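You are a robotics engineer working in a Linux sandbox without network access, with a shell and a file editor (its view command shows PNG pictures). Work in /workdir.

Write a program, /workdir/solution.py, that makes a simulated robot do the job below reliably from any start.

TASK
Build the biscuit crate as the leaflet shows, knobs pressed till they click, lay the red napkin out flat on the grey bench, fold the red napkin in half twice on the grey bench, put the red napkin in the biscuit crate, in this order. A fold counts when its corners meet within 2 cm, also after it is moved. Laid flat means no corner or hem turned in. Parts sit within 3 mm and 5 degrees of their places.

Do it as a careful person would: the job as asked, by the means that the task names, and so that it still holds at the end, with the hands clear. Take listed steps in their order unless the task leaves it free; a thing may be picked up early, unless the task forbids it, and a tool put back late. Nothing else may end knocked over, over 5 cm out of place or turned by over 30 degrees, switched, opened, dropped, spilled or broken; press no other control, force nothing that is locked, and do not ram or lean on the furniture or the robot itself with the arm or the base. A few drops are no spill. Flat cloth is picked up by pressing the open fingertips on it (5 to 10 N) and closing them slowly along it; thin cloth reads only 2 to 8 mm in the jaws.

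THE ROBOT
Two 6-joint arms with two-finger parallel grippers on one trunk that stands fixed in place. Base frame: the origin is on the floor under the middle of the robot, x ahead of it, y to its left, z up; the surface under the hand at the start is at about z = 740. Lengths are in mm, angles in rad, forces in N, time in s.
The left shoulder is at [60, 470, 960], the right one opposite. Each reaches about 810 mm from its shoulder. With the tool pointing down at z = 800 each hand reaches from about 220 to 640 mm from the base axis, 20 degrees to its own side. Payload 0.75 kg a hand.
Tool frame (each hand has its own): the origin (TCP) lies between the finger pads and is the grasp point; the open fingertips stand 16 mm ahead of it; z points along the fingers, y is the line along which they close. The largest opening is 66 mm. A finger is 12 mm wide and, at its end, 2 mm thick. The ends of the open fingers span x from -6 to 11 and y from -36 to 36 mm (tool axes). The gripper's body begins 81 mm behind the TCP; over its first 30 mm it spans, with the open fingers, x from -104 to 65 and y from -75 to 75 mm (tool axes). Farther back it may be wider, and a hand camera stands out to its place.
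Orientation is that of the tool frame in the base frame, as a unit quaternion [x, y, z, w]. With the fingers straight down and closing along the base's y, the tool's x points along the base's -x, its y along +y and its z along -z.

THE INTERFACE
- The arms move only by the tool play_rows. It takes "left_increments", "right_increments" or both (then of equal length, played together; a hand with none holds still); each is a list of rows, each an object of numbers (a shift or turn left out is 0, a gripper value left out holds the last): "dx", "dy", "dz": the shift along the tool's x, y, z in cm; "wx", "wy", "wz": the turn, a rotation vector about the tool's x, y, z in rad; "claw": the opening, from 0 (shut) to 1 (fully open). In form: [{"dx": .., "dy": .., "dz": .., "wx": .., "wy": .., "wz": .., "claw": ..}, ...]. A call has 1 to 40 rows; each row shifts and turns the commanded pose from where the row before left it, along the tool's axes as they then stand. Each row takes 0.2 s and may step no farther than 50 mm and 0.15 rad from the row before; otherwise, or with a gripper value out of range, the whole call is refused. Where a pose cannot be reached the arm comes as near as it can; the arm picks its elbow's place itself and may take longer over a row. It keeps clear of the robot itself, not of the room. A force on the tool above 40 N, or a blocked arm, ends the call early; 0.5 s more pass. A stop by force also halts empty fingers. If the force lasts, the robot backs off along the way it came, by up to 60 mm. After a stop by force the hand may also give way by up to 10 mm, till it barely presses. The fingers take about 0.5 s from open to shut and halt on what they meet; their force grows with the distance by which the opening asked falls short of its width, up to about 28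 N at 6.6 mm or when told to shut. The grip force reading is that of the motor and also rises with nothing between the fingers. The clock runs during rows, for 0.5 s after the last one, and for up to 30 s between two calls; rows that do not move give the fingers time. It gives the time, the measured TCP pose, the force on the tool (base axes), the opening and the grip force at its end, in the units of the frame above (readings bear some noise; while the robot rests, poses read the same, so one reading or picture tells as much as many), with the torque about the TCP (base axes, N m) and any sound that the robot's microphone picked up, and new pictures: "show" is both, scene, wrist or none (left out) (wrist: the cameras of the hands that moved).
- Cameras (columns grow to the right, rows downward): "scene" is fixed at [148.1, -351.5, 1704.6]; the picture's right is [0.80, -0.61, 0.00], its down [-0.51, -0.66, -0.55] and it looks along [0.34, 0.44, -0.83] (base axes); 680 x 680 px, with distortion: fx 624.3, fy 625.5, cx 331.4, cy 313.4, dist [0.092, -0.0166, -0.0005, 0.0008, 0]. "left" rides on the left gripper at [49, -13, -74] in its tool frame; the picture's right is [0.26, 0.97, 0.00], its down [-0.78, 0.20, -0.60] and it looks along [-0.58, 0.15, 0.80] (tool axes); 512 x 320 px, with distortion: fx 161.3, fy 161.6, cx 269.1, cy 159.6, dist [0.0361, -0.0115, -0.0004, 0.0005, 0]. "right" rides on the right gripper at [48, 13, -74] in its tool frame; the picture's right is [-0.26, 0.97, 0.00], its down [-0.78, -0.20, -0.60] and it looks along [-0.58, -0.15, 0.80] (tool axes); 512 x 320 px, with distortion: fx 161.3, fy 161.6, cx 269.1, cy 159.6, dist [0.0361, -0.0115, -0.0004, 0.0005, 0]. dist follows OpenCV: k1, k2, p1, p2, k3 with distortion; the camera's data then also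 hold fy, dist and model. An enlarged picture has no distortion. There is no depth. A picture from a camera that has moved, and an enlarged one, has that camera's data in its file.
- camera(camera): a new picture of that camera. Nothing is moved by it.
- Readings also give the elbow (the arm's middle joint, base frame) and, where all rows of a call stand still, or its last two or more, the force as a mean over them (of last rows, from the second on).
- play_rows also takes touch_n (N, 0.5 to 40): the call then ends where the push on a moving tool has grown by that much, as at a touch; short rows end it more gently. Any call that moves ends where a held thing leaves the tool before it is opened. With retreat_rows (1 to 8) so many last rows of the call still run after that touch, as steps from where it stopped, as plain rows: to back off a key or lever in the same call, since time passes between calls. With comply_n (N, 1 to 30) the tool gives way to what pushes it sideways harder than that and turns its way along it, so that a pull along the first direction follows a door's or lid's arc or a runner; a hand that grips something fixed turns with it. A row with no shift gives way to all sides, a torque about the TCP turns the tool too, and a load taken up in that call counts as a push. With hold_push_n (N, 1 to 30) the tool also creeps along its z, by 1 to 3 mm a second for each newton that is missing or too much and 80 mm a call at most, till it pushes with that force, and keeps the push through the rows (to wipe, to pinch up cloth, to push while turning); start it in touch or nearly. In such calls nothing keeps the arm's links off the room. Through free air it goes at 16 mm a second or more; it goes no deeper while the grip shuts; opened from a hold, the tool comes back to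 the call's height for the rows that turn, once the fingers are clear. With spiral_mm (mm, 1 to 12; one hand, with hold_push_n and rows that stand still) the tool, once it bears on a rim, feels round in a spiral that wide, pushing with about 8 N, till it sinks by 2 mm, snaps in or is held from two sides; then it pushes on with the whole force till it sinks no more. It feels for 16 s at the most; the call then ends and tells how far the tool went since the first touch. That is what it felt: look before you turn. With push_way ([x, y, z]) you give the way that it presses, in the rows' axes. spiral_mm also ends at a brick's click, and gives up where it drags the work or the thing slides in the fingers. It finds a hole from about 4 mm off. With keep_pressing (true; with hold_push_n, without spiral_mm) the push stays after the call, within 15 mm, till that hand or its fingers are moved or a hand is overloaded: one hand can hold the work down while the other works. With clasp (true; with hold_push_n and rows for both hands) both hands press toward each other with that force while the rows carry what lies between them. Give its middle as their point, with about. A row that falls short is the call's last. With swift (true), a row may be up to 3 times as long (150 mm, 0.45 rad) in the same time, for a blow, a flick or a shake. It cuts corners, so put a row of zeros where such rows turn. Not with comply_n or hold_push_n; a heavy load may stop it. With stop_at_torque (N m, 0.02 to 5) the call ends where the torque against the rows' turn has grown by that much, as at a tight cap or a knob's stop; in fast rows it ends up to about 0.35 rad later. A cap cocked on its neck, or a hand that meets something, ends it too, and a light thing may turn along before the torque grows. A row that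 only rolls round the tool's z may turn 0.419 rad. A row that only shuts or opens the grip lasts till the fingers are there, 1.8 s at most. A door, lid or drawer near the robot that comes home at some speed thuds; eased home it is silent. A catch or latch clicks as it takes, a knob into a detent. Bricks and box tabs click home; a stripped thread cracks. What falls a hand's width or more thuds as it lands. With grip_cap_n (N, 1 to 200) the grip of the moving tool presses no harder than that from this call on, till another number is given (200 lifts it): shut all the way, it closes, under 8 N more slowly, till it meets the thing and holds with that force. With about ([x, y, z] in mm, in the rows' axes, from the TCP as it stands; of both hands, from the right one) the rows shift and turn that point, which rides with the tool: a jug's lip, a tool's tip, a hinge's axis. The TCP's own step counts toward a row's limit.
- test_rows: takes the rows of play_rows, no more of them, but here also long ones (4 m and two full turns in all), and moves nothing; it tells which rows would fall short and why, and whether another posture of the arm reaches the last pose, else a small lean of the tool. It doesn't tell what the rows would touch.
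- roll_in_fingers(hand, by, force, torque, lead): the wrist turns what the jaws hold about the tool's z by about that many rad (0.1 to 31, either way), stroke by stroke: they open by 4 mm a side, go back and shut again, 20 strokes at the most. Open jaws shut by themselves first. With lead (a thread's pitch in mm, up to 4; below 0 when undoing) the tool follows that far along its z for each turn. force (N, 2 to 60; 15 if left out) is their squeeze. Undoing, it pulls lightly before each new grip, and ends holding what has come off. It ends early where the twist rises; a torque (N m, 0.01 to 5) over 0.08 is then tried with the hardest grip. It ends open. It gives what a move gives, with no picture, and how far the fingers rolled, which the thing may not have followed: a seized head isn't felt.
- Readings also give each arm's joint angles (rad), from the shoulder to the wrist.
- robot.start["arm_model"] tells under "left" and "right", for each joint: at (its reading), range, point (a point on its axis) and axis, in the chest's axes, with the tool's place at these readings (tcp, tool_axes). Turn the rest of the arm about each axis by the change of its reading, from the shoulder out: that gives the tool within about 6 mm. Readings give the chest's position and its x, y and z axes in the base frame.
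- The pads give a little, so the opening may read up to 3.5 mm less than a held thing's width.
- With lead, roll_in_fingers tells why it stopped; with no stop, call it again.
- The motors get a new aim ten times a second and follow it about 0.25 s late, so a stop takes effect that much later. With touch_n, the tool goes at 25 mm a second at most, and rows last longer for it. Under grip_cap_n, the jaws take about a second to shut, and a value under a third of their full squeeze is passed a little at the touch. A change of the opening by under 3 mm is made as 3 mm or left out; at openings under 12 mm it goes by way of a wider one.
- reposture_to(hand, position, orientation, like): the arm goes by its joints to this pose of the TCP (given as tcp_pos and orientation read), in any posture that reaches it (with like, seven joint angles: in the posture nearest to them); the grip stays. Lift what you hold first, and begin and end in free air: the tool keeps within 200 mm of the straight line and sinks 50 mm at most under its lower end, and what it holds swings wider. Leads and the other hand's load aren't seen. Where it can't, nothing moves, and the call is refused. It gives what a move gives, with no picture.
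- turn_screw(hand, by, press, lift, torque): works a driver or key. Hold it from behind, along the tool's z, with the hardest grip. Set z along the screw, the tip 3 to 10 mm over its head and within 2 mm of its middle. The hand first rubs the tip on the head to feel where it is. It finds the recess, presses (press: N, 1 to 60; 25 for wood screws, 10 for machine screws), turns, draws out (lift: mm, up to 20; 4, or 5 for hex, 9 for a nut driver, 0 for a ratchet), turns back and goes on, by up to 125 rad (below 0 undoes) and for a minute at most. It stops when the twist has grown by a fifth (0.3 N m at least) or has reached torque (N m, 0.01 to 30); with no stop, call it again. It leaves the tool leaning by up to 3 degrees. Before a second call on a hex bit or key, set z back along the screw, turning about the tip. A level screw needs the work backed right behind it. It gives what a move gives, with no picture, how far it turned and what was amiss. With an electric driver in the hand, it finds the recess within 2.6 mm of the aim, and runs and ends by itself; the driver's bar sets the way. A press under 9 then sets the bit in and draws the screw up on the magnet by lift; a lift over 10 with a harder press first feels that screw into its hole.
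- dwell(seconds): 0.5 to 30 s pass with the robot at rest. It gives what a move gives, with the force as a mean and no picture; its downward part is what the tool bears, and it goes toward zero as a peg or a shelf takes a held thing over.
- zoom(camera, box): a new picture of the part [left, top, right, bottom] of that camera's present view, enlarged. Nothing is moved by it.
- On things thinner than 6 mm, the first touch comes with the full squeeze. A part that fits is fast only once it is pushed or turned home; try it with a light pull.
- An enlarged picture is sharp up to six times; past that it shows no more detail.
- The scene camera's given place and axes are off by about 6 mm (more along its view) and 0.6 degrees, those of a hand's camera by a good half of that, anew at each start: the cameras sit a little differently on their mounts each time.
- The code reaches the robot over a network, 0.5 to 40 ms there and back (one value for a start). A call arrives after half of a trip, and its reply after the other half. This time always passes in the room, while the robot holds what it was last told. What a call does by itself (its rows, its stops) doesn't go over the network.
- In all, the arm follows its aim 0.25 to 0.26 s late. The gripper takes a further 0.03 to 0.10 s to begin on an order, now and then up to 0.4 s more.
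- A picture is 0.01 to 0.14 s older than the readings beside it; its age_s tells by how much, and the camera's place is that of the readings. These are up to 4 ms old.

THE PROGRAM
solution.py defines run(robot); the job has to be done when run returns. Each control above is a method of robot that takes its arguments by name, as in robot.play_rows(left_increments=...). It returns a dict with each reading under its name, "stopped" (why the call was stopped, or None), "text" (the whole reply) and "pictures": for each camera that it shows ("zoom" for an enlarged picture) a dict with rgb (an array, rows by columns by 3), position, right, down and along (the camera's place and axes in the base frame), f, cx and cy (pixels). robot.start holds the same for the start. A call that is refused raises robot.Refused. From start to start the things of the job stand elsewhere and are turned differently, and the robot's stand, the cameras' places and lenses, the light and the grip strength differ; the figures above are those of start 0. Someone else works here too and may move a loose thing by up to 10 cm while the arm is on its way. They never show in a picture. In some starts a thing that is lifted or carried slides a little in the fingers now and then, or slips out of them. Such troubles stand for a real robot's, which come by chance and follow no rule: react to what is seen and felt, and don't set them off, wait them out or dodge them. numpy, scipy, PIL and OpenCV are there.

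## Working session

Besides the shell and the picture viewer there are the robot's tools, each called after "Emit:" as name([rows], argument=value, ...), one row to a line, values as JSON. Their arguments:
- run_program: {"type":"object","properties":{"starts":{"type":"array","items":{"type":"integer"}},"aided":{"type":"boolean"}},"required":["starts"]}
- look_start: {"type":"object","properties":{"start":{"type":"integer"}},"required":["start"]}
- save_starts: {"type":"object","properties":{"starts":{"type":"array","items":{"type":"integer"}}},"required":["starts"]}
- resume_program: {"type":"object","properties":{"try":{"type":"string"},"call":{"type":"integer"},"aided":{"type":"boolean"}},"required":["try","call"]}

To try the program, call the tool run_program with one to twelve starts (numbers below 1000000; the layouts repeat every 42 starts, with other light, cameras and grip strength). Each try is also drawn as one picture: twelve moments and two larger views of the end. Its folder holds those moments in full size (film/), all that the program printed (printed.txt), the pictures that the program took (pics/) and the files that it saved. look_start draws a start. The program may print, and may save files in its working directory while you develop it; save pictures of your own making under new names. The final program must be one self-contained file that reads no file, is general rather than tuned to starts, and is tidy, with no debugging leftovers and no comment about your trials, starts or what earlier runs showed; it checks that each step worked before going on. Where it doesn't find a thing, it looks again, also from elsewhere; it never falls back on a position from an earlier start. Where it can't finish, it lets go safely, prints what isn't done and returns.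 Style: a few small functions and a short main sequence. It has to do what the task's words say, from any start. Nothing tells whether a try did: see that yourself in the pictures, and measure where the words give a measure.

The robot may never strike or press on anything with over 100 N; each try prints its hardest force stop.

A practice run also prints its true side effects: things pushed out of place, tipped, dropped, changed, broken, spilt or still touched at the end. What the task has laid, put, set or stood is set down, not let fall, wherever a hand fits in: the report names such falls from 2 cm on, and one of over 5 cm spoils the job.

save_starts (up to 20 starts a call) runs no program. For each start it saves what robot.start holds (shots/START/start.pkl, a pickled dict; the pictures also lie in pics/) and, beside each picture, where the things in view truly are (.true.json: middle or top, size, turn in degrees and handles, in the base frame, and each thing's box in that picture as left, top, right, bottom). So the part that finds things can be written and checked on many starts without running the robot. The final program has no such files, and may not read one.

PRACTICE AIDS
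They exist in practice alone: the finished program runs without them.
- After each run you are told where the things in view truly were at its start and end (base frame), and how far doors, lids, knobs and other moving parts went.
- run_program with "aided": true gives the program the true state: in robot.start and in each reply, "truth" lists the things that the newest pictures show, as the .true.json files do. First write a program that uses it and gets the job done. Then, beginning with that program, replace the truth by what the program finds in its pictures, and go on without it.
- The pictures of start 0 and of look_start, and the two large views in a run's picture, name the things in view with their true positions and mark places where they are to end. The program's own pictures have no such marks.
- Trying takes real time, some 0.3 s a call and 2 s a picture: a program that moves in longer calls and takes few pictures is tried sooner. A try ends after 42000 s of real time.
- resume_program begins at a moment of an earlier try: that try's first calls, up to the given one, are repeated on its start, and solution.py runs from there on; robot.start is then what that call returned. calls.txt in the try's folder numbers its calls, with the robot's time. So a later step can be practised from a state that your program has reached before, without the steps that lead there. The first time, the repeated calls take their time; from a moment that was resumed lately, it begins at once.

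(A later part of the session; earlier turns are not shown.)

```bash
cd /workdir && cat lib/a_geom.py lib/c_eye.py lib/d_shape.py lib/e_fit.py
```

```text
import itertools

import cv2
import numpy as np
from scipy import ndimage
from scipy.linalg import block_diag
from scipy.optimize import least_squares
from scipy.spatial import ConvexHull
from scipy.spatial.transform import Rotation

BENCH = 740.0          # height of the bench top
TIP = 16.0             # the fingertips stand this far ahead of the TCP
OPENING = 66.0
X, Y, Z = np.eye(3)


class Failed(Exception):
    """A step did not work."""


# ---------------------------------------------------------------- geometry

def unit(v):
    v = np.asarray(v, float)
    return v / (np.linalg.norm(v, axis=-1, keepdims=True) + 1e-12)


def rotation(vector):
    return cv2.Rodrigues(np.asarray(vector, float))[0]


def turn(axis, degrees):
    return rotation(unit(axis) * np.radians(degrees))


def frame(p=(0, 0, 0), R=None):
    T = np.eye(4)
    T[:3, 3] = p
    if R is not None:
        T[:3, :3] = R
    return T


def inv(T):
    return frame(-T[:3, :3].T @ T[:3, 3], T[:3, :3].T)


def apply(T, points):
    return np.asarray(points, float) @ T[:3, :3].T + T[:3, 3]


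def shifted(T, by):
    return frame(T[:3, 3] + by, T[:3, :3])


def nudged(T, step):
    """T shifted by step[:3] and turned about its own origin by step[3:], both in base axes."""
    return frame(T[:3, 3] + step[:3], rotation(step[3:]) @ T[:3, :3])


def gap(A, B):
    """The step with which nudged() takes A to B."""
    return np.r_[B[:3, 3] - A[:3, 3], Rotation.from_matrix(B[:3, :3] @ A[:3, :3].T).as_rotvec()]


def heading(v):
    return float(np.degrees(np.arctan2(v[1], v[0])))


def wrap(degrees, period=360.0):
    return (degrees + period / 2) % period - period / 2


def level(degrees):
    return turn(Z, degrees)[:, 0]


def pointing_down(yaw=0.0, lean=0.0, toward=0.0):
    """Tool axes with the fingers down, turned by yaw, then leaning so that they point toward a heading."""
    return turn(np.cross(level(toward), Z), lean) @ turn(Z, yaw) @ np.diag([-1.0, 1.0, -1.0])


# ---------------------------------------------------------------- cameras

def ramp(values, low, high):
    return np.clip((values - low) / (high - low), 0, 1)


class Picture:
    """A picture and the pose of its camera (eye: x to the right, y down, z along the view)."""

    def __init__(self, data, white=(1.0, 1.0, 1.0)):
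        self.rgb = np.asarray(data["rgb"])
        self.f, self.centre = float(data["f"]), np.array([data["cx"], data["cy"]], float)
        axes = np.column_stack([data["right"], data["down"], data["along"]])
        self.eye = frame(data["position"], Rotation.from_matrix(axes).as_matrix())
        self.size = np.array(self.rgb.shape[1::-1])
        self.smooth = cv2.GaussianBlur(self.rgb.astype(np.float32), (0, 0), 0.8)
        logs = np.log(self.smooth / np.float32(white) + 4)
        self.redness, self.warmth = logs[..., 0] - logs[..., 1], logs[..., 0] - logs[..., 2]
        self.known = {}

    def likeness(self, colour):
        """For each pixel, from 0 to 1, how much it looks like a part of this colour."""
        if colour not in self.known:
            red, warm, light = self.redness, self.warmth, self.smooth.max(2)
            self.known[colour] = {
                "red": lambda: ramp(red, 0.35, 0.6) * ramp(warm - red, 0.35, 0.2),
                "green": lambda: ramp(-red, 0.12, 0.3),
                "wood": lambda: ramp(warm, 0.12, 0.28) * ramp(red, 0.45, 0.33) * ramp(red, -0.05, 0.0),
                "cream": lambda: ramp(warm, 0.04, 0.12) * ramp(warm, 0.5, 0.32) * ramp(red, 0.17, 0.09) * ramp(red, -0.1, -0.04),
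                "brown": lambda: ramp(red, 0.17, 0.28) * ramp(red, 0.75, 0.6) * ramp(warm - red, 0.03, 0.1),
                "robot": lambda: ramp(light, 70, 45) * ramp(np.abs(warm) + np.abs(red), 0.3, 0.15),
            }[colour]().astype(np.float32)
        return self.known[colour]

    def project(self, points, eye):
        local = apply(inv(eye), points)
        return self.centre + self.f * local[..., :2] / np.maximum(local[..., 2:], 1.0)

    def rays(self, pixels, eye):
        flat = (np.asarray(pixels, float) - self.centre) / self.f
        return unit(np.concatenate([flat, np.ones_like(flat[..., :1])], -1)) @ eye[:3, :3].T

    def on_level(self, pixels, eye, height):
        """Where the rays through the pixels meet a level plane."""
        rays = self.rays(pixels, eye)
        return eye[:3, 3] + rays * ((height - eye[2, 3]) / np.minimum(rays[..., 2:], -1e-3))

    def bench_colour(self):
        """The colour cast, taken from the grey bench."""
        grid = np.mgrid[:self.size[0]:4, :self.size[1]:4].reshape(2, -1).T
        spots, at = self.on_level(grid, self.eye, BENCH), (grid[:, 1], grid[:, 0])
        grey = (np.abs(self.redness[at]) < 0.15) & (np.abs(self.warmth[at] - 0.05) < 0.25) & (self.smooth[at].min(1) > 75)
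        on_bench = grey & np.all(np.abs(spots[:, :2] - [620, 50]) < [330, 520], axis=1)
        colours = self.smooth[at][on_bench if on_bench.sum() > 100 else grey]
        return np.median(colours / colours[:, 1:2], axis=0)


class Camera:
    """One of the three cameras; it takes enlarged pictures, which have no distortion."""

    def __init__(self, robot, name):
        data = robot.start["pictures"][name]
        self.robot, self.name, self.dist = robot, name, data.get("dist", [0, 0])
        self.first = Picture(data)
        self.white = self.first.bench_colour()

    def shoot(self, box=None):
        box = (0, 0, *self.first.size) if box is None else box
        return Picture(self.robot.zoom(camera=self.name, box=[int(v) for v in box])["pictures"]["zoom"], self.white)

    def box_round(self, points, eye, margin=0.15):
        """The box in the camera's view, of the view's own shape, that holds the points."""
        local, size = apply(inv(eye), points), self.first.size
        flat = local[:, :2] / np.maximum(local[:, 2:], 1.0)
        r2 = np.minimum((flat ** 2).sum(1, keepdims=True), 4)
        pixels = self.first.centre + self.first.f * flat * (1 + self.dist[0] * r2 + self.dist[1] * r2 ** 2)
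        pixels = np.clip(pixels, 0, size)
        half = np.clip((np.ptp(pixels, axis=0) / size).max() * (1 + 2 * margin), 1 / 6.5, 1) * size / 2
        middle = np.clip((pixels.min(0) + pixels.max(0)) / 2, half, size - half)
        return np.r_[middle - half, middle + half].round()


# ---------------------------------------------------------------- shapes

def block(xs, ys, zs):
    return np.array([[x, y, z] for x in xs for y in ys for z in zs], float)


def lathe(profile, at=(0, 0), sides=32):
    a = np.arange(sides) * 2 * np.pi / sides
    return np.array([[at[0] + r * np.cos(t), at[1] + r * np.sin(t), z] for r, z in profile for t in a])


def slab(outline, ys):
    return np.array([[x, y, z] for x, z in outline for y in ys], float)


class Shape:
    """A rigid thing of one colour, made of convex solids, with sample points on its edges."""

    def __init__(self, colour, solids, holes=(), spacing=1.5):
        self.colour, self.corners = colour, np.vstack(solids)
        hulls = [ConvexHull(s) for s in solids]
        self.solids = [h.equations[np.unique(h.equations.round(4), axis=0, return_index=True)[1]] for h in hulls]
        self.vertices = [h.points[h.vertices] for h in hulls]
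        self.balls = [(s.mean(0), np.linalg.norm(s - s.mean(0), axis=1).max()) for s in solids]
        samples = np.vstack([self.edge_samples(h, spacing) for h in hulls])
        points, faces = samples[:, :3], samples[:, 6:].reshape(-1, 2, 3)
        bare = (self.distance(points + 0.2 * faces[:, 0]) > 0.02) & (self.distance(points + 0.2 * faces[:, 1]) > 0.02)
        samples = np.vstack([samples[bare]] + [self.rim_samples(*hole) for hole in holes])
        self.points, self.along, self.faces = samples[:, :3], samples[:, 3:6], samples[:, 6:].reshape(-1, 2, 3)
        self.rim = np.arange(len(samples)) >= bare.sum()
        self.sharp = (self.faces[:, 0] * self.faces[:, 1]).sum(1) < 0.75

    @staticmethod
    def edge_samples(hull, spacing):
        rows = []
        for i, (corners, neighbours) in enumerate(zip(hull.simplices, hull.neighbors)):
            for k, j in enumerate(neighbours):
                n, m = hull.equations[i, :3], hull.equations[j, :3]
                if j > i and n @ m < 0.9999:
                    a, b = hull.points[np.delete(corners, k)]
                    count = max(1, int(np.linalg.norm(b - a) / spacing))
                    rows += [np.r_[a + (b - a) * (s + 0.5) / count, unit(b - a), n, m] for s in range(count)]
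        return np.array(rows)

    @staticmethod
    def rim_samples(centre, radius):
        return np.array([np.r_[centre + radius * level(a), level(a + 90), Z, Z] for a in range(0, 360, 15)])

    def distance(self, points):
        """About how far each point lies outside the shape."""
        return np.min([(points @ p[:, :3].T + p[:, 3]).max(1) for p in self.solids], axis=0)

    def crossed(self, starts, ways, shrink=0.12):
        """Which of the segments from starts to starts + ways pass through the shape."""
        hit = np.zeros(len(starts), bool)
        lengths = (ways ** 2).sum(1)
        for planes, (centre, radius) in zip(self.solids, self.balls):
            nearest = np.clip(((centre - starts) * ways).sum(1) / lengths, 0, 1)
            i = np.flatnonzero(~hit & (((starts + nearest[:, None] * ways - centre) ** 2).sum(1) < radius ** 2))
            rate = ways[i] @ planes[:, :3].T + 1e-9
            t = -(starts[i] @ planes[:, :3].T + planes[:, 3] + shrink) / rate
            hit[i] = np.where(rate < 0, t, 0).max(1, initial=0) < np.where(rate > 0, t, 1).min(1, initial=1)
        return hit


# ---------------------------------------------------------------- fitting shapes to pictures

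class Guess:
    """The pose of a thing or a camera, and how unsure it is (mm along and degrees about its own axes)."""

    def __init__(self, T, shape=None, shift=0.0, tilt=0.0):
        self.shape, self.seen, self.matched = shape, 0, 0
        self.expect(T, shift, tilt)

    def expect(self, T, shift=0.0, tilt=0.0, axes=None):
        self.T = self.prior = T
        spread = np.r_[np.ones(3) * shift + 1e-3, np.radians(np.ones(3) * tilt) + 1e-6]
        axes = np.kron(np.eye(2), T[:3, :3] if axes is None else axes)
        self.stiffness, self.doubt = axes / spread ** 2 @ axes.T, axes * spread ** 2 @ axes.T
        return self

    @property
    def corners(self):
        return apply(self.T, self.shape.corners)

    @property
    def share(self):
        """The share of its edges that the last fit found in the pictures."""
        return self.matched / max(self.seen, 40)


def blocked(things, starts, ways, shrink=0.12):
    hit = np.zeros(len(starts), bool)
    for thing in things:
        hit |= thing.shape.crossed(apply(inv(thing.T), starts), ways @ thing.T[:3, :3], shrink)
    return hit


def visible_edges(thing, things, picture, eye, outline_only):
    """Edge points of the thing that the camera should see, their normals in the picture, and which are outline."""
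    shape, T = thing.shape, thing.T
    sight = apply(inv(T), eye[:3, 3]) - shape.points
    front = np.einsum("nkj,nj->nk", shape.faces, unit(sight))
    outline = front[:, 0] * front[:, 1] < 0
    crease = (front.min(1) > 0.12) & (shape.sharp | shape.rim)
    points = apply(T, shape.points)
    pixels = picture.project(points, eye)
    inside = np.all((pixels > 4) & (pixels < picture.size - 5), axis=1) & (apply(inv(eye), points)[:, 2] > 20)
    i = np.flatnonzero(inside & (outline if outline_only else outline | crease))
    i = i[~blocked(things, points[i], eye[:3, 3] - points[i])]
    along = picture.project(apply(T, shape.points[i] + 0.1 * shape.along[i]), eye) - pixels[i]
    outward = unit(shape.faces[i].sum(1)) @ T[:3, :3].T
    normals = unit(along[:, ::-1] * [1, -1])
    normals *= np.sign(((picture.project(points[i] + 0.1 * outward, eye) - pixels[i]) * normals).sum(1) + 1e-9)[:, None]
    cells = np.column_stack([pixels[i] // 5, np.round(normals * 1.5)]).astype(int)
    keep = np.unique(cells, axis=0, return_index=True)[1]
    i, normals, outward = i[keep], normals[keep], outward[keep]
    beside = points[i] + 0.6 * outward
    alike = [t for t in things if t.shape.colour == shape.colour]
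    free = outline[i] & ~blocked(alike, beside, 400 * unit(beside - eye[:3, 3]), 0)
    keep = free if outline_only else np.ones(len(i), bool)
    return shape.points[i][keep], pixels[i][keep], normals[keep], free[keep]


def profiles(image, pixels, normals, reach):
    """The image along each normal, from -reach to reach pixels."""
    at = (pixels[:, None] + normals[:, None] * np.arange(-reach, reach + 1)[:, None] - 0.5).astype(np.float32)
    across = (normals[:, None, ::-1] * [1.2, -1.2]).astype(np.float32)
    return np.mean([cv2.remap(image, at + k * across, None, cv2.INTER_LINEAR, borderMode=cv2.BORDER_REPLICATE)
                    for k in (-1, 0, 1)], axis=0)


def find_edges(picture, colour, pixels, normals, free, reach, coarse):
    """How far along each normal the edge lies in the picture, and how clear it is (0 to 1)."""
    pad = 6
    own = ndimage.uniform_filter1d(profiles(picture.likeness(colour), pixels, normals, reach + pad), 4, axis=1, origin=-1)
    dark = profiles(picture.likeness("robot"), pixels, normals, reach + pad)
    span = np.arange(pad, pad + 2 * reach + 1)
    before, after = own[:, span - 3], own[:, span + 2]
    clear = 1 - dark[:, span + 3]
    if coarse:
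        score = np.maximum(before - after, 0) * clear
    else:
        line = profiles(picture.smooth, pixels, normals, reach + pad)
        slope = np.linalg.norm(line[:, span + 1] - line[:, span - 1], axis=2)
        broad = np.linalg.norm(line[:, span + 4] - line[:, span - 4], axis=2)
        slope *= (slope > 0.3 * broad)
        strength = slope / (slope + 6 + 0.04 * line[:, span].mean(2))
        peak = slope >= ndimage.maximum_filter1d(slope, 3, axis=1)
        score = strength * peak * clear * np.maximum(before, 0.05) * np.where(free[:, None], 1 - 0.7 * after, 0.8)
    offsets = span - pad - reach
    best = np.argmax(score * np.exp(-0.6 * (offsets / reach) ** 2), axis=1)
    rows, found = np.arange(len(best)), offsets[best].astype(float)
    if not coarse:
        a, b, c = (np.linalg.norm(line[rows, span[best] + k + 1] - line[rows, span[best] + k - 1], axis=1) for k in (-1, 0, 1))
        found += np.clip(0.5 * (a - c) / np.minimum(a - 2 * b + c, -1e-6), -1, 1)
    return found, np.clip(score[rows, best] * 2 - 0.3, 0, 1)


def fit(views, things, others=(), reaches=(8, 5, 3, 1.5, 0.8, 0.6)):
    """Moves the things and the cameras until the things' edges lie on those in the pictures.

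    views: (picture, Guess of its camera); others: things that only hide; reaches: how far (mm) each round looks."""
    unknowns = list(things) + list({id(eye): eye for _, eye in views}.values())
    slot = {id(g): slice(6 * k, 6 * k + 6) for k, g in enumerate(unknowns)}
    for reach in reaches:
        coarse, matches = reach > 2.0, []
        for thing in things:
            thing.seen = thing.matched = 0
            for picture, eye in views:
                points, pixels, normals, free = visible_edges(thing, list(things) + list(others), picture, eye.T, coarse)
                if len(points) < 4:
                    continue
                scale = picture.f / np.median(apply(inv(eye.T) @ thing.T, points)[:, 2])
                span = int(np.clip(reach * scale, 5 if coarse else 2, 70))
                found, clear = find_edges(picture, thing.shape.colour, pixels, normals, free, span, coarse)
                matches.append((thing, picture, eye, points, normals, (pixels * normals).sum(1) + found, clear, span, scale))
        for shrink in (1.0, 0.6, 0.4, 0.3):
            H = block_diag(*[g.stiffness for g in unknowns])
            pull = np.concatenate([g.stiffness @ gap(g.T, g.prior) for g in unknowns])
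            for thing, picture, eye, points, normals, target, clear, span, scale in matches:
                world = apply(thing.T, points)
                local = apply(inv(eye.T), world)
                miss = target - (picture.project(world, eye.T) * normals).sum(1)
                slope = np.column_stack([normals, -(normals * local[:, :2]).sum(1) / local[:, 2]])
                slope = (slope * picture.f / local[:, 2:]) @ eye.T[:3, :3].T
                J = np.zeros((len(world), len(H)))
                J[:, slot[id(thing)]] = np.hstack([slope, np.cross(world - thing.T[:3, 3], slope)])
                J[:, slot[id(eye)]] = -np.hstack([slope, np.cross(world - eye.T[:3, 3], slope)])
                width = max(span * shrink, 0.8)
                noise = (0.5 * width + 2 if coarse else 0.6) + 0.15 * scale
                weight = clear / (1 + (miss / width) ** 2) ** 2 / noise ** 2 / 8
                H += J.T @ (J * weight[:, None])
                pull += J.T @ (weight * miss)
                if shrink == 0.3:
                    thing.seen += len(miss)
                    thing.matched += int(((np.abs(miss) < max(1.0, 0.4 * scale)) & (clear > 0.2)).sum())
            step = np.linalg.solve(H, pull)
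            for g in unknowns:
                g.T = nudged(g.T, step[slot[id(g)]])
    doubt = np.linalg.inv(H)
    for g in unknowns:
        g.doubt = doubt[slot[id(g)], slot[id(g)]]
    return matches


def paint(things, to_pixels, eye, size):
    """A picture of the things as the eye sees them: in each pixel the number of the thing, or -1."""
    canvas = np.full(size[::-1], -1, np.int16)
    solids = [(k, apply(thing.T, vertices)) for k, thing in enumerate(things) for vertices in thing.shape.vertices]
    for k, points in sorted(solids, key=lambda s: -np.linalg.norm(s[1].mean(0) - eye[:3, 3]) - 1e3 * (s[1][:, 2].max() < BENCH + 9)):
        cv2.fillConvexPoly(canvas, cv2.convexHull(np.round((to_pixels(points) - 0.5) * 8).astype(np.int32)), k, shift=3)
    return canvas


def search(picture, eye, things, reach, yaws, cell=2.5):
    """Shifts and turns a group of things over the bench to where its colours suit the picture best. Gives that score."""
    middle = np.vstack([t.corners for t in things]).mean(0)
    half = int(max(np.linalg.norm(t.corners - middle, axis=1).max() for t in things) / cell) + 25
    span = np.arange(-half - int(reach / cell), half + int(reach / cell)) * cell + cell / 2
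    plane = middle + span[None, :, None] * X + span[:, None, None] * Y
    at = (picture.project(plane, eye) - 0.5).astype(np.float32)
    flat = lambda image: cv2.remap(image, at, None, cv2.INTER_LINEAR)
    free = flat(1 - picture.likeness("robot"))
    signs = {colour: (2 * flat(picture.likeness(colour)) - 1) * free for colour in {t.shape.colour for t in things} - {"grey"}}
    on_plane = lambda p: (eye[:2, 3] + (p - eye[:3, 3])[:, :2] * ((middle[2] - eye[2, 3]) / (p[:, 2:] - eye[2, 3])) - middle[:2]) / cell + half
    best = (-np.inf, None)
    for yaw in yaws:
        motion = frame(middle, turn(Z, yaw)) @ frame(-middle)
        labels = paint([Guess(motion @ t.T, t.shape) for t in things], on_plane, eye, (2 * half, 2 * half))
        ring = cv2.dilate(np.uint8(labels >= 0), np.ones((11, 11))) & (labels < 0)
        score = 0
        for colour, sign in signs.items():
            own = np.isin(labels, [k for k, t in enumerate(things) if t.shape.colour == colour])
            weights = own / max(own.sum(), 200) - 0.5 * ring / ring.sum()
            score = score + cv2.matchTemplate(sign, weights.astype(np.float32), cv2.TM_CCORR) / (1.5 * len(signs))
        _, top, _, (column, row) = cv2.minMaxLoc(score)
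        best = max(best, (top, shifted(motion, (np.array([column, row, int(reach / cell)]) - int(reach / cell)) * cell)), key=lambda b: b[0])
    for thing in things:
        thing.T = best[1] @ thing.T
    return best[0]
```

```bash
cd /workdir && cat lib/f_parts.py lib/g_arm.py
```

```text
# ---------------------------------------------------------------- the parts of the crate

FLOOR, POST_TOP, PEG_TOP, PITCH = 8.0, 58.6, 77.6, 115.0     # heights over the bench; grooves and pegs lie at +-PITCH


def base_shape():
    plate = np.vstack([block([-125.5, 125.5], [-125.5, 125.5], [0, FLOOR]), block([-126, 126], [-126, 126], [0.5, 7.5])])
    ribs = [slab([(a, FLOOR), (b, FLOOR), (a, POST_TOP - 4), (b, POST_TOP - 4), (a + 1.5, POST_TOP), (b - 1.5, POST_TOP)],
                 [104, 110]) for a, b in ((104, 111.6), (118.4, 126))]
    post = [block([110, 126], [110, 126], [FLOOR, POST_TOP]), *ribs, *(rib[:, [1, 0, 2]] for rib in ribs),
            lathe([(3.9, POST_TOP), (3.9, PEG_TOP - 3), (2.8, PEG_TOP)], (PITCH, PITCH))]
    return Shape("wood", [plate] + [solid @ turn(Z, 90 * k).T for k in range(4) for solid in post])


def side_shape(colour):
    arch = slab([(90 * np.cos(a), 50 + 22 * np.sin(a)) for a in np.linspace(0, np.pi, 25)], [-3, 3])
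    return Shape(colour, [block([-109, 109], [-3, 3], [0, 50])] + [arch] * (colour == "cream"))


def rail_shape():
    leg = [(46.8, 8), (37.3, 8), (37.3, 32)] + [(35.5 + 11.3 * np.cos(a), 30.7 + 11.3 * np.sin(a)) for a in np.linspace(0, np.pi / 2, 5)]
    solids = [block([-126, 126], [-11, 11], [0, 8]), block([-37.5, 37.5], [-6, 6], [32, 42])]
    return Shape("brown", solids + [slab([(s * x, z) for x, z in leg], [-6, 6]) for s in (1, -1)],
                 holes=[(np.array([s * PITCH, 0, 8]), 4.35) for s in (1, -1)])


BASE, RAIL = base_shape(), rail_shape()
RED, CREAM, GREEN = map(side_shape, ("red", "cream", "green"))
KNOB = Shape("red", [lathe([(8.8, 0), (8.8, 10.7)]), lathe([(8.8, 10.7), (11, 15.4), (11, 20), (7.8, 26), (3, 28)])])
BULB = np.array([0, 0, 17.7])            # the middle of a knob's head
RACK = Shape("grey", [block([-121, 121], [-68, 68], [0, 11.5])])
BOARD = Shape("grey", [block([-185, 135], [-75, 150], [-8, 0]), block([-100, 100], [75, 150], [0, 12])]
              + [lathe([(3, 0), (3, 8)], (-165, 37.5 + y), 8) for y in (-80, -27, 27, 80)], spacing=50)


# ---------------------------------------------------------------- arms

UPPER, FOREARM, HAND, ELBOW_OFFSET = 305.85, 300.0, 199.8, 0.196
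FLANGE = np.array([[0.0, 0, 1], [0, 1, 0], [-1, 0, 0]])
LIMITS = np.array([[-2.9, 2.9], [-1.7, 1.19], [0.5, 2.9], [-2.9, 2.9], [-1.65, 2.05], [-2.9, 2.9]])
EASY = np.array([0, 0, 0, 0, 1.0, 0])
STIFFNESS = np.array([200, 200, 200, 60, 60, 60]) * 1e3      # N mm / rad
HAND_BOXES = (((-26, 26), (-79, 79), (-98, -70)), ((20, 69), (-35, 35), (-95, -64)),      # the hand's body in tool axes, with a margin
              ((-122, -22), (-28, 28), (-140, -88)), ((-45, 45), (-45, 45), (-250, -98)))
HAND_CORNERS = np.vstack([block(*box) for box in HAND_BOXES])


def links(q):
    """Elbow, wrist and tool pose at the joint angles q, from the shoulder."""
    waist = rotation(q[0] * Z)
    fore = waist @ rotation((q[1] + q[2] - np.pi / 2) * Y) @ rotation(q[3] * X)
    R = fore @ rotation(q[4] * Y) @ rotation(q[5] * X) @ FLANGE
    elbow = UPPER * waist @ [np.sin(q[1] + ELBOW_OFFSET), 0, np.cos(q[1] + ELBOW_OFFSET)]
    wrist = elbow + FOREARM * fore[:, 0]
    return elbow, wrist, frame(wrist + HAND * R[:, 2], R)


def angles(T, near):
    """Joint angles for a tool pose (from the shoulder), the wrist's as near as can be to `near`."""
    w = T[:3, 3] - HAND * T[:3, 2]
    span = np.linalg.norm(w)
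    bend = np.arccos(np.clip((span ** 2 - UPPER ** 2 - FOREARM ** 2) / (2 * UPPER * FOREARM), -1, 1))
    q = [np.arctan2(w[1], w[0]),
         np.arccos(w[2] / span) - np.arctan2(FOREARM * np.sin(bend), UPPER + FOREARM * np.cos(bend)) - ELBOW_OFFSET,
         bend + ELBOW_OFFSET]
    rest = (rotation(q[0] * Z) @ rotation((q[1] + q[2] - np.pi / 2) * Y)).T @ T[:3, :3] @ FLANGE.T
    a, b, c = np.arctan2(rest[1, 0], -rest[2, 0]), np.arccos(np.clip(rest[0, 0], -1, 1)), np.arctan2(rest[0, 1], rest[0, 2])
    wrists = [near[3:] + wrap(np.array(v) - near[3:], 2 * np.pi) for v in ((a, b, c), (a + np.pi, -b, c + np.pi))]
    return np.r_[q, min(wrists, key=lambda v: np.abs(v - near[3:]) @ [1, 1, 0.3])]


def line(start, *stops, step=25.0):
    """Poses along straight lines from the start through the stops."""
    path = [start]
    for T in stops:
        A, d = path[-1], gap(path[-1], T)
        n = int(np.ceil(max(np.linalg.norm(d[:3]) / step, np.linalg.norm(d[3:]) / min(0.1, step / 150), 0.5)))
        path += [nudged(A, d * (i + 1) / n) for i in range(n)]
    return path[1:]


class Arm:
    """One arm. pose is where the tool truly is, goal where it was last sent, aim what the motors were told for that."""

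    def __init__(self, robot, side):
        self.robot, self.side, self.camera = robot, side, Camera(robot, side)
        self.signs = np.array([-1, 1, 1, -1, 1, -1]) if side == "left" else np.ones(6)
        self.shoulder = np.add(robot.start["chest position"], robot.start["arm_model"][side]["point"][1])
        self.errors = np.zeros(15)       # of the joints' zeros, of the shoulder's place, and of the camera's mount
        self.sightings, self.clicks = [], 0
        self.read(robot.start)
        self.goal, self.q, self.aim, self.way = self.pose, self.joints, self.told(self.joints), np.ones(6)
        self.at, self.trim = self.joints, np.zeros(6)
        self.wall = 618.0                # the room's left wall lies beyond this
        self.mount = inv(self.aim) @ self.camera.first.eye

    def read(self, reply):
        get = lambda name: np.array(reply[f"{self.side}_{name}"], float)
        told = frame(get("tcp_pos") - self.shoulder, Rotation.from_quat(get("orientation")).as_matrix())
        self.joints = angles(told, np.delete(get("joint angles"), 2) * self.signs)
        self.width, self.force = float(get("width")), get("wrist_force")
        self.stopped = reply["stopped"]
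        self.clicks += any(line.startswith("heard") and ("snap" in line or "click" in line) for line in reply["text"].splitlines())
        self.torque = get("torque")

    @property
    def pose(self):
        return self.forward(self.joints, self.errors)

    def told(self, q):
        return shifted(links(q)[2], self.shoulder)

    def forward(self, q, errors):
        return shifted(links(q + errors[:6])[2], self.shoulder + errors[6:9])

    def posture(self, T, near=EASY):
        """The joint readings at which the tool truly is at T; None where it is out of reach."""
        q = angles(shifted(T, -self.shoulder - self.errors[6:9]), near) - self.errors[:6]
        clear = (HAND_CORNERS @ T[1, :3]).max() + T[1, 3] < self.wall
        return q if clear and np.all(q > LIMITS[:, 0]) and np.all(q < LIMITS[:, 1]) else None

    def postures(self, path, q):
        """The joint readings along a path that begins next to q; None where the arm cannot follow it."""
        found = [q]
        for T in path:
            found.append(self.posture(T, found[-1]))
            if found[-1] is None or np.abs(found[-1] - found[-2]).max() > 0.6:
                return None
        return found[1:]

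    # the camera on the hand

    def joints_of(self, picture):
        return angles(shifted(picture.eye @ inv(self.mount), -self.shoulder), self.joints)

    def eye(self, q, errors=None):
        errors = self.errors if errors is None else errors
        return self.forward(q, errors) @ nudged(self.mount, errors[9:])

    def learn(self, q, eye):
        """Takes in where the camera was found to be at these joint readings, and works out the arm's errors anew."""
        noise = eye.doubt + np.diag(np.repeat([0.3, 0.001], 3)) ** 2
        self.sightings.append((q, eye.T, np.linalg.cholesky(np.linalg.inv(noise)).T))
        usual = np.r_[np.radians([1, 0.7, 0.7, 3, 3, 3]), 5, 5, 3, 4, 4, 4, np.radians([0.35] * 3)]
        misses = lambda x: np.concatenate([x] + [w @ gap(self.eye(q, x * usual), T) for q, T, w in self.sightings])
        self.errors = least_squares(misses, self.errors / usual, loss="soft_l1", f_scale=3).x * usual

    # moving

    def aim_for(self, q, lead=True):
        """What to tell the motors for these readings. Friction holds each joint back, most of all a rising shoulder."""
        if lead:
            moves = np.abs(q - self.at) > 0.0015
            self.way, self.at = np.where(moves, np.sign(q - self.at), self.way), np.where(moves, q, self.at)
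        self.q = q
        rising = 0.65 + 0.004 * np.hypot(*links(q)[1][:2])
        lag = np.where(self.way > 0, [-0.12, 0.25, 0.0, -0.15, -0.25, -0.15], [0.12, rising, 0.7, 0.15, 0.25, 0.15])
        return self.told(q - np.radians(lag) + self.trim)

    def aims(self, path, lead):
        postures = self.postures(path, self.q)
        if postures is None:
            raise Failed(f"the {self.side} arm cannot reach {path[-1][:3, 3].round()}")
        return [self.aim] + [self.aim_for(q, lead) for q in postures]

    def took(self, reply, path, aims, exact):
        """Notes a reply. After a stop, or a push that the robot made by itself, the aim is about where the tool is."""
        self.read(reply)
        self.goal, self.aim = path[-1], aims[-1]
        if self.stopped or not exact:
            self.goal, self.q, self.aim, self.trim = self.pose, self.joints, self.told(self.joints), np.zeros(6)
        self.at = np.where(np.abs(self.joints - self.at) > 0.009, self.joints, self.at)

    def play(self, path, width=None, lead=True, **options):
        return play({self: path}, width, lead, **options)

    def move(self, *stops, step=25.0, rest=0, **options):
        path = line(self.goal, *stops, step=step)
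        return self.play(path + path[-1:] * rest, **options)

    def grip(self, width, rows=3, **options):
        self.play([self.goal] * rows, width, **options)

    def settle(self):
        """Reads the arm anew, and from now on allows for what its joints have fallen short by."""
        self.read(self.robot.dwell(seconds=0.5))
        self.trim += 0.5 * np.clip(self.q - self.joints, -0.008, 0.008)

    def relax(self, rows=2):
        """Stops pushing on whatever the tool touches."""
        self.play(line(self.goal, self.pose, step=6) + [self.pose] * rows, lead=False)

    def lean_on(self, force):
        """Eases the joints' aims to where the tool, which rests on something, pushes on it with this force."""
        slopes = np.array([gap(links(self.q)[2], links(self.q + 1e-4 * d)[2])[:3] / 1e-4 for d in np.eye(6)])
        self.trim = slopes @ force / STIFFNESS
        aims = [self.aim] + line(self.aim, self.aim_for(self.q, False), step=2.5)
        return send({self: [self.goal]}, {self: aims + aims[-1:]})

    def rise(self, height, **options):
        self.move(shifted(self.goal, max(height - self.goal[2, 3], 0) * Z), **options)

    def off_wall(self, T, q):
        """A pose next to T with room for the hand to turn, and its posture; None if T has that room."""
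        short = max(T[1, 3], (T[:3, 3] - HAND * T[:3, 2])[1]) + 135 - self.wall
        postures = self.postures(line(T, shifted(T, -short * Y)), q) if short > 0 else None
        return postures and (shifted(T, -short * Y), postures[-1])

    def swing(self, T, q=None):
        """Goes to T by the joints, through free air."""
        q = self.posture(T) if q is None else q
        if q is None:
            raise Failed(f"the {self.side} arm cannot reach {T[:3, 3].round()}")
        leaving, coming = self.off_wall(self.goal, self.q), self.off_wall(T, q)
        if leaving:
            self.move(leaving[0])
        self.reposture(*(coming or (T, q)))
        if coming:
            self.move(T)

    def reposture(self, T, q, splits=2):
        """One move by the joints, or several where the robot finds no way at once."""
        self.trim = np.zeros(6)
        aim = self.aim_for(q)
        try:
            self.took(self.robot.reposture_to(
                hand=self.side, position=aim[:3, 3].tolist(), orientation=Rotation.from_matrix(aim[:3, :3]).as_quat().tolist(),
                like=np.insert(q * self.signs, 2, 0).tolist()), [T], [aim], True)
        except self.robot.Refused:
            log('   REFUSED swing', self.side, self.joints, q)
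            if not splits:
                raise Failed(f"the {self.side} arm finds no way to {T[:3, 3].round()}")
            self.at, middle = self.joints, (self.joints + q) / 2 - [0, 0.12, 0, 0, 0, 0]
            self.reposture(self.forward(middle, self.errors), middle, splits - 1)
            self.reposture(T, q, splits - 1)


def play(paths, width=None, lead=True, **options):
    """Plays a path for one arm, or equally long ones for both. True if it ran to its end."""
    return send(paths, {arm: arm.aims(path, lead) for arm, path in paths.items()}, width, **options)


def send(paths, aims, width=None, **options):
    count = len(next(iter(aims.values()))) - 1
    rows = {arm: [] for arm in paths}
    for i, opening in enumerate(np.broadcast_to(width, count)):
        steps = {arm: gap(poses[i], poses[i + 1]) for arm, poses in aims.items()}
        parts = int(max(max(np.linalg.norm(d[:3]) / 48, np.linalg.norm(d[3:]) / 0.145) for d in steps.values())) + 1
        for (arm, d), k in itertools.product(steps.items(), range(parts)):
            axes = nudged(aims[arm][i], d * k / parts)[:3, :3]
            row = dict(zip(("dx", "dy", "dz", "wx", "wy", "wz"), (np.r_[d[:3] @ axes / 10, d[3:] @ axes] / parts).tolist()))
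            rows[arm].append(row if opening is None else dict(row, claw=float(opening) / OPENING))
    first = next(iter(paths))
    for i in range(0, len(rows[first]), 40):
        reply = first.robot.play_rows(**{arm.side + "_increments": rows[arm][i:i + 40] for arm in paths}, **options)
        if reply["stopped"]:
            break
    for arm, path in paths.items():
        arm.took(reply, path, aims[arm], "hold_push_n" not in options)
    return not reply["stopped"]
```

```bash
cd /workdir && cat lib/h_cell.py lib/i_find.py
```

```text
# ---------------------------------------------------------------- looking

CLOSE = (3, 1.5, 0.8, 0.6)               # how far (mm) the rounds of a fit look for an edge
NEAR = (8, 5) + CLOSE
FAR = (30, 20, 12) + NEAR


class Cell:
    """The robot, and what is known of the things on the bench."""

    def __init__(self, robot):
        self.robot = robot
        self.arms = self.left, self.right = Arm(robot, "left"), Arm(robot, "right")
        self.scene = Camera(robot, "scene")
        self.scene_eye = self.scene.first.eye
        self.things, self.base, self.rack = [], None, None
        self.built = {}                  # the parts on the base, each with its place in the base's frame

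    def place_crate(self, T):
        self.base.T = T
        for part, place in self.built.items():
            part.T = T @ place

    def views(self, regions, arms=(), scene=True, trust=1.0):
        """Enlarged pictures of each region (a set of points), each with a Guess of its camera."""
        views = []
        if scene:
            eye = Guess(self.scene_eye, None, 0.3 * trust, 0.02 * trust)
            views += [(self.scene.shoot(self.scene.box_round(points, eye.T)), eye) for points in regions]
        for arm in arms:
            pictures = [arm.camera.shoot(arm.camera.box_round(points, arm.eye(arm.joints))) for points in regions]
            eye = Guess(arm.eye(arm.joints_of(pictures[len(pictures) // 2])), None, trust, 0.15 * trust)
            views += [(picture, eye) for picture in pictures]
        return views

    def fit(self, views, things, reaches=NEAR):
        fit(views, things, [t for t in self.things if t not in things], reaches)


def aimed(arm, target, distance, bearing, elevation, roll=0.0):
    """The tool pose from which the hand's camera sees the target clear of the fingers."""
    sight = -(np.cos(np.radians(elevation)) * level(bearing) + np.sin(np.radians(elevation)) * Z)
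    right = unit(np.cross(Z, sight))
    axes = np.column_stack([right, np.cross(sight, right), sight]) @ turn(Z, roll) @ turn(X, -25)
    return frame(target - distance * sight, axes) @ inv(arm.mount)


def park(arm):
    arm.swing(frame([250, 470 if arm.side == "left" else -450, 1020], pointing_down()))


def calibrate(cell, arm, base):
    """Finds the errors of an arm's readings by looking at the crate's base from several sides."""
    side = 1 if arm.side == "left" else -1
    for distance, turned, elevation, roll in ((300, 0, 55, 0), (260, 35, 65, 50), (300, -30, 45, -40), (240, 20, 80, -50),
                                              (360, 30, 40, 10), (260, -15, 60, 60), (330, 0, 70, 0)):
        target = base.T[:3, 3] + 30 * Z
        T = aimed(arm, target, distance, heading(arm.shoulder - target) + side * turned, elevation, side * roll)
        if arm.posture(T) is None:
            continue
        arm.swing(T)
        arm.grip(OPENING, 1)
        base.expect(base.T)
        picture = arm.camera.shoot()
        eye = Guess(arm.eye(arm.joints_of(picture)), None, 10, 4)
        cell.fit([(picture, eye)], [base], (30,) + FAR)
        pictures = [arm.camera.shoot(arm.camera.box_round(apply(base.T, block(xs, ys, [0, 80])), eye.T, 0))
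                    for xs in ((-140, -40), (40, 140)) for ys in ((-140, -40), (40, 140))]
        cell.fit([(picture, eye) for picture in pictures], [base], CLOSE)
        log('cal', arm.side, base.matched, base.seen, gap(eye.prior, eye.T)[:3], np.degrees(gap(eye.prior, eye.T)[3:]))
        if base.share > 0.45:
            arm.learn(arm.joints_of(pictures[2]), eye)
    log('errors', np.degrees(arm.errors[:6]), arm.errors[6:12])


# ---------------------------------------------------------------- finding the parts

KIT = ((GREEN, -90, 8), (CREAM, -55, 8), (RED, -20, 8), (GREEN, 15, 8), (RAIL, 53, 20), (RAIL, 96, 20))   # as they stand on their board


def survey(cell):
    """Finds the base and the board of parts, and with them the scene camera's true place."""
    picture = cell.scene.shoot()
    base = Guess(frame([450, 100, BENCH]), BASE)
    parts = [Guess(frame([475, 400 + y, BENCH + z]), shape) for shape, y, z in KIT]
    rack = Guess(parts[1].T @ frame(17.5 * Y), RACK)
    scores = search(picture, picture.eye, [base], 250, range(-45, 45, 3)), search(picture, picture.eye, parts + [rack], 220, range(-30, 31, 3))
    cell.things = [base, *parts, rack]
    views = cell.views([base.corners, np.vstack([p.corners for p in parts])], trust=25)
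    for reaches in (NEAR, CLOSE):
        base.expect(base.T, (8, 8, 0), (0, 0, 3))
        for part in parts:
            part.expect(part.T, (8, 8, 0), (0.2, 0, 2))
        cell.fit(views, [base, *parts], reaches)
    rack.T = parts[1].T @ frame(17.5 * Y)
    cell.scene_eye = views[0][1].T
    draw('survey', views, cell.things[:-1], cell.things)
    log('survey', *scores, [round(t.share, 2) for t in cell.things], deg(gap(views[0][1].prior, views[0][1].T)))
    cell.base, cell.rack = base, rack
    cell.left.wall = max(cell.left.wall, parts[-1].T[1, 3] + 100)
    return parts
```

```bash
cd /workdir && cat lib/j_crate.py
```

```text
# ---------------------------------------------------------------- sides and rails

CRATE_AT = frame([398, 72, BENCH], turn(Z, -3))      # where the left arm reaches all of the crate
CARRY = BENCH + 165                                  # with the tool this high, what it carries clears the crate


def strain(q):
    """How awkward a posture is: near a joint's end, with the elbow stretched, or with the wrist straight."""
    room = np.minimum(q - LIMITS[:, 0], LIMITS[:, 1] - q)
    return 10 * np.maximum(0.25 - room, 0).sum() + 3 * max(1.0 - q[2], 0) + 6 * max(0.5 - abs(q[4]), 0) + 0.5 * (q[4] < 0) + 0.1 * abs(q[5])


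def column(arm, T, top):
    """The strain of going straight down to T from the height top, and the posture up there."""
    start = arm.posture(T)
    postures = None if start is None else arm.postures(line(T, shifted(T, (top - T[2, 3]) * Z), step=45), start)
    return (np.inf, None) if postures is None else (max(map(strain, [start] + postures)), postures[-1])


def swing_over(arm, T, top):
    cost, q = column(arm, T, top)
    if q is None:
        raise Failed(f"the {arm.side} arm cannot reach {T[:3, 3].round()}")
    arm.swing(shifted(T, (top - T[2, 3]) * Z), q)


def grip_height(part):
    return 35.0 if part.shape is RAIL else part.shape.corners[:, 2].max() - 9


def wall_holds(part):
    """The ways to hold a side or a rail in its middle, leaning along it, each with a cost."""
    return [((lean / 18) ** 2, frame(grip_height(part) * Z, turn(Y, lean) @ pointing_down(flip)) @ frame(-3 * X))
            for flip in (0, 180) for lean in range(-40, 41, 5)]


def cheapest(arm, ways):
    """Of ways (cost, tool pose at the start, at the end, ...), the one that is easiest for the arm."""
    def effort(way):
        (a, first), (b, last) = (column(arm, T, max(CARRY, T[2, 3] + 50)) for T in way[1:3])
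        return way[0] + a + b + (0.3 * np.abs(first - last).max() if np.isfinite(a + b) else 0)
    cost, best = min(((effort(way), way) for way in ways), key=lambda pair: pair[0])
    log('plan', cost, best[0])
    if not np.isfinite(cost):
        raise Failed(f"a part of the crate is out of the {arm.side} arm's reach")
    return best


def watch_from(cell, bearing):
    cell.right.swing(aimed(cell.right, cell.base.T[:3, 3] + 40 * Z, 400, bearing, 36))


def find_crate(cell):
    """Checks that the crate is where it was, and looks for it if it is not."""
    base, right = cell.base, cell.right
    for attempt in range(4):
        before = base.expect(base.T, (8, 8, 0), (0, 0, 3)).T
        cell.fit(cell.views([base.corners], [right] + [cell.left] * (attempt > 1), scene=attempt > 0), [base], (12,) + NEAR)
        log('crate', attempt, base.share, deg(gap(before, base.T))[[0, 1, 5]])
        if base.share > 0.3:
            return cell.place_crate(base.T)
        cell.place_crate(before)
        picture, eye = (right.camera.shoot(), right.eye(right.joints)) if attempt == 1 else (cell.scene.shoot(), cell.scene_eye)
        search(picture, eye, [base, *cell.built], 140, range(-45, 45, 3))
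    raise Failed("the crate is not to be seen")


def crate_holds(cell):
    """Where the crate, as far as it is built, can be held to draw it along."""
    if not cell.built:
        return [(0, frame([-PITCH, y, 45], pointing_down(yaw))) for y in (-PITCH, PITCH) for yaw in (0, 90, -90)]
    tops = {tuple(place[:2, 3]): (part, place) for part, place in cell.built.items() if part.shape is not KNOB}
    return [(cost, place @ hold) for part, place in tops.values() for cost, hold in wall_holds(part)]


def move_crate(cell, arm, goal):
    """Draws the crate over the bench, going past the goal by as much as it lags."""
    base = cell.base
    arrived = lambda: np.all(np.abs(gap(base.T, goal)[[0, 1, 5]]) < [9, 9, 0.1])
    for _ in range(4):
        log('move', deg(gap(base.T, goal))[[0, 1, 5]])
        if arrived():
            return
        hold = cheapest(arm, [(cost, base.T @ hold, goal @ hold, hold) for cost, hold in crate_holds(cell)])[3]
        swing_over(arm, base.T @ hold, CARRY + 15)
        arm.move(shifted(base.T @ hold, 60 * Z), width=46, rest=1)
        before = base.T
        find_crate(cell)
        if np.linalg.norm(gap(before, base.T)[:3]) < 8:
            arm.move(base.T @ hold, step=8, rest=1)
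            arm.grip(0, 4)
            rep(arm, 'post')
            for _ in range(4 if arm.width > 3 else 0):
                start = arm.goal @ inv(hold)
                arm.play([T @ hold for T in line(start, nudged(start, gap(base.T, goal) * [1, 1, 0, 0, 0, 1]), step=5)])
                cell.place_crate(frame((arm.pose @ inv(hold))[:3, 3] * [1, 1, 0] + BENCH * Z, goal[:3, :3]))
                find_crate(cell)
                log('  dragged', deg(gap(base.T, goal))[[0, 1, 5]], arm.force)
                if arrived():
                    break
            arm.relax()
            arm.grip(46)
        arm.rise(CARRY + 15)
        find_crate(cell)
    raise Failed("the crate does not come to where it is needed")


def take_part(cell, part, hold, opening):
    """Lifts a side or a rail off the board. Gives the tool's pose on it."""
    arm = cell.left
    swing_over(arm, part.T @ hold, CARRY)
    arm.move(shifted(part.T @ hold, 55 * Z), width=opening, rest=1)
    arm.settle()
    part.expect(part.T, (3, 3, 0), (0.2, 0, 1))
    views = cell.views([part.corners], [arm], scene=False)
    cell.fit(views, [part])
    draw('take', views, [part], cell.things)
    log('take', part.share, deg(gap(part.prior, part.T)))
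    arm.move(shifted(part.T @ hold, 35 * Z), part.T @ hold, step=8, rest=1)
    arm.grip(0, 4)
    rep(arm, 'shut')
    hold = inv(part.T) @ arm.pose
    hold[1, 3] = 0
    arm.move(shifted(arm.goal, 25 * Z), step=6)
    arm.rise(CARRY + 25)
    rep(arm, 'lifted')
    return hold


def watch_part(cell, part, hold):
    """Looks at the part in the left hand and at the crate. Gives the tool's pose on the part."""
    arm, base = cell.left, cell.base
    arm.read(cell.robot.dwell(seconds=0.5))
    if arm.width < 2.5:
        raise Failed("a part has slipped out of the fingers")
    part.expect(arm.pose @ inv(hold), (4, 1, 4), (0.7, 3, 0.7))
    base.expect(base.T, (3, 3, 0), (0, 0, 1))
    ends = [apply(part.T, block([x - 25, x + 25], [-20, 20], [-50, 40])) for x in (-105, 105)]
    views = cell.views(ends + [np.vstack([part.corners, base.corners])], [cell.right], scene=False)
    cell.fit(views, [part, base])
    cell.place_crate(base.T)
    draw('watch', views, [part, base], cell.things)
    log('  watch', part.share, base.share, 'part', deg(gap(part.prior, part.T)), 'base', deg(gap(base.prior, base.T))[[0, 1, 5]], 'err', gap(arm.goal, arm.pose)[:3], 'F', arm.force)
    return inv(part.T) @ arm.pose


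def misfit(part, seat):
    """How far each end of a side or a rail is from its place, in the place's axes."""
    ends = np.array([-PITCH * X, PITCH * X])
    return apply(inv(seat) @ part.T, ends) - ends


def wiggle(arm, radius, twist):
    T = arm.goal
    circles = [np.r_[radius * min(1, a / 540) * level(a), 0, 0, twist * np.sin(np.radians(0.6 * a))] for a in range(0, 1080, 45)]
    arm.play([nudged(T, step) for step in circles] + [T, T], lead=False)


def fit_part(cell, part, place, bearing):
    """Takes a side or a rail from the board and lowers it into its place (given in the base's frame)."""
    arm = cell.left
    opening, entry = (28, PEG_TOP - POST_TOP) if part.shape is RAIL else (20, POST_TOP - FLOOR)
    places = (place, place @ frame(R=turn(Z, 180)))
    hold, place = cheapest(arm, [(cost, part.T @ hold, cell.base.T @ p @ hold, hold, p) for cost, hold in wall_holds(part) for p in places])[3:]
    hold = take_part(cell, part, hold, opening)
    watch_from(cell, bearing)
    over = lambda up: shifted(cell.base.T @ place @ hold, up * Z)
    highest = lambda: misfit(part, cell.base.T @ place)[:, 2].max()
    swing_over(arm, over(0), max(CARRY, over(PEG_TOP - place[2, 3] + 35)[2, 3]))
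    for attempt in range(5):
        for up, step in ((PEG_TOP - place[2, 3] + 14, 8), (entry + 6, 4)):
            arm.move(over(arm.goal[2, 3] - over(0)[2, 3] - 5), over(up), step=step, rest=1)
            arm.settle()
            hold = watch_part(cell, part, hold)
            log('   misfit', up, misfit(part, cell.base.T @ place).ravel())
        arm.move(over(entry + 4), over(entry - 10), step=2, rest=2)
        hold = watch_part(cell, part, hold)
        log('   misfit in', misfit(part, cell.base.T @ place).ravel())
        if highest() > entry - 4.5:
            wiggle(arm, 2.5, 0.01)
            hold = watch_part(cell, part, hold)
            log('   misfit wiggled', misfit(part, cell.base.T @ place).ravel())
        if highest() <= entry - 4.5:
            arm.move(over(entry - 13), over(-4), step=4, rest=2)
            hold = watch_part(cell, part, hold)
            log('   misfit down', misfit(part, cell.base.T @ place).ravel())
            if highest() < 2.5:
                break
        arm.rise(over(PEG_TOP - place[2, 3] + 35)[2, 3], step=6)
    else:
        raise Failed("a side or a rail does not go into its place")
    arm.relax(1)
    arm.grip(opening + 4)
    arm.rise(CARRY)
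    cell.built[part] = place
    cell.place_crate(cell.base.T)


def build_walls(cell, parts):
    green, cream, red, other_green, rail, other_rail = parts
    for part, x, y in ((cream, 1, 0), (red, -1, 0), (green, 0, 1), (other_green, 0, -1), (rail, 0, 1), (other_rail, 0, -1)):
        log('== part', part.shape.colour, x, y)
        place = frame([x * PITCH, y * PITCH, POST_TOP if part.shape is RAIL else FLOOR], turn(Z, 90 * x))
        fit_part(cell, part, place, -70 if x < 0 else -110)
```

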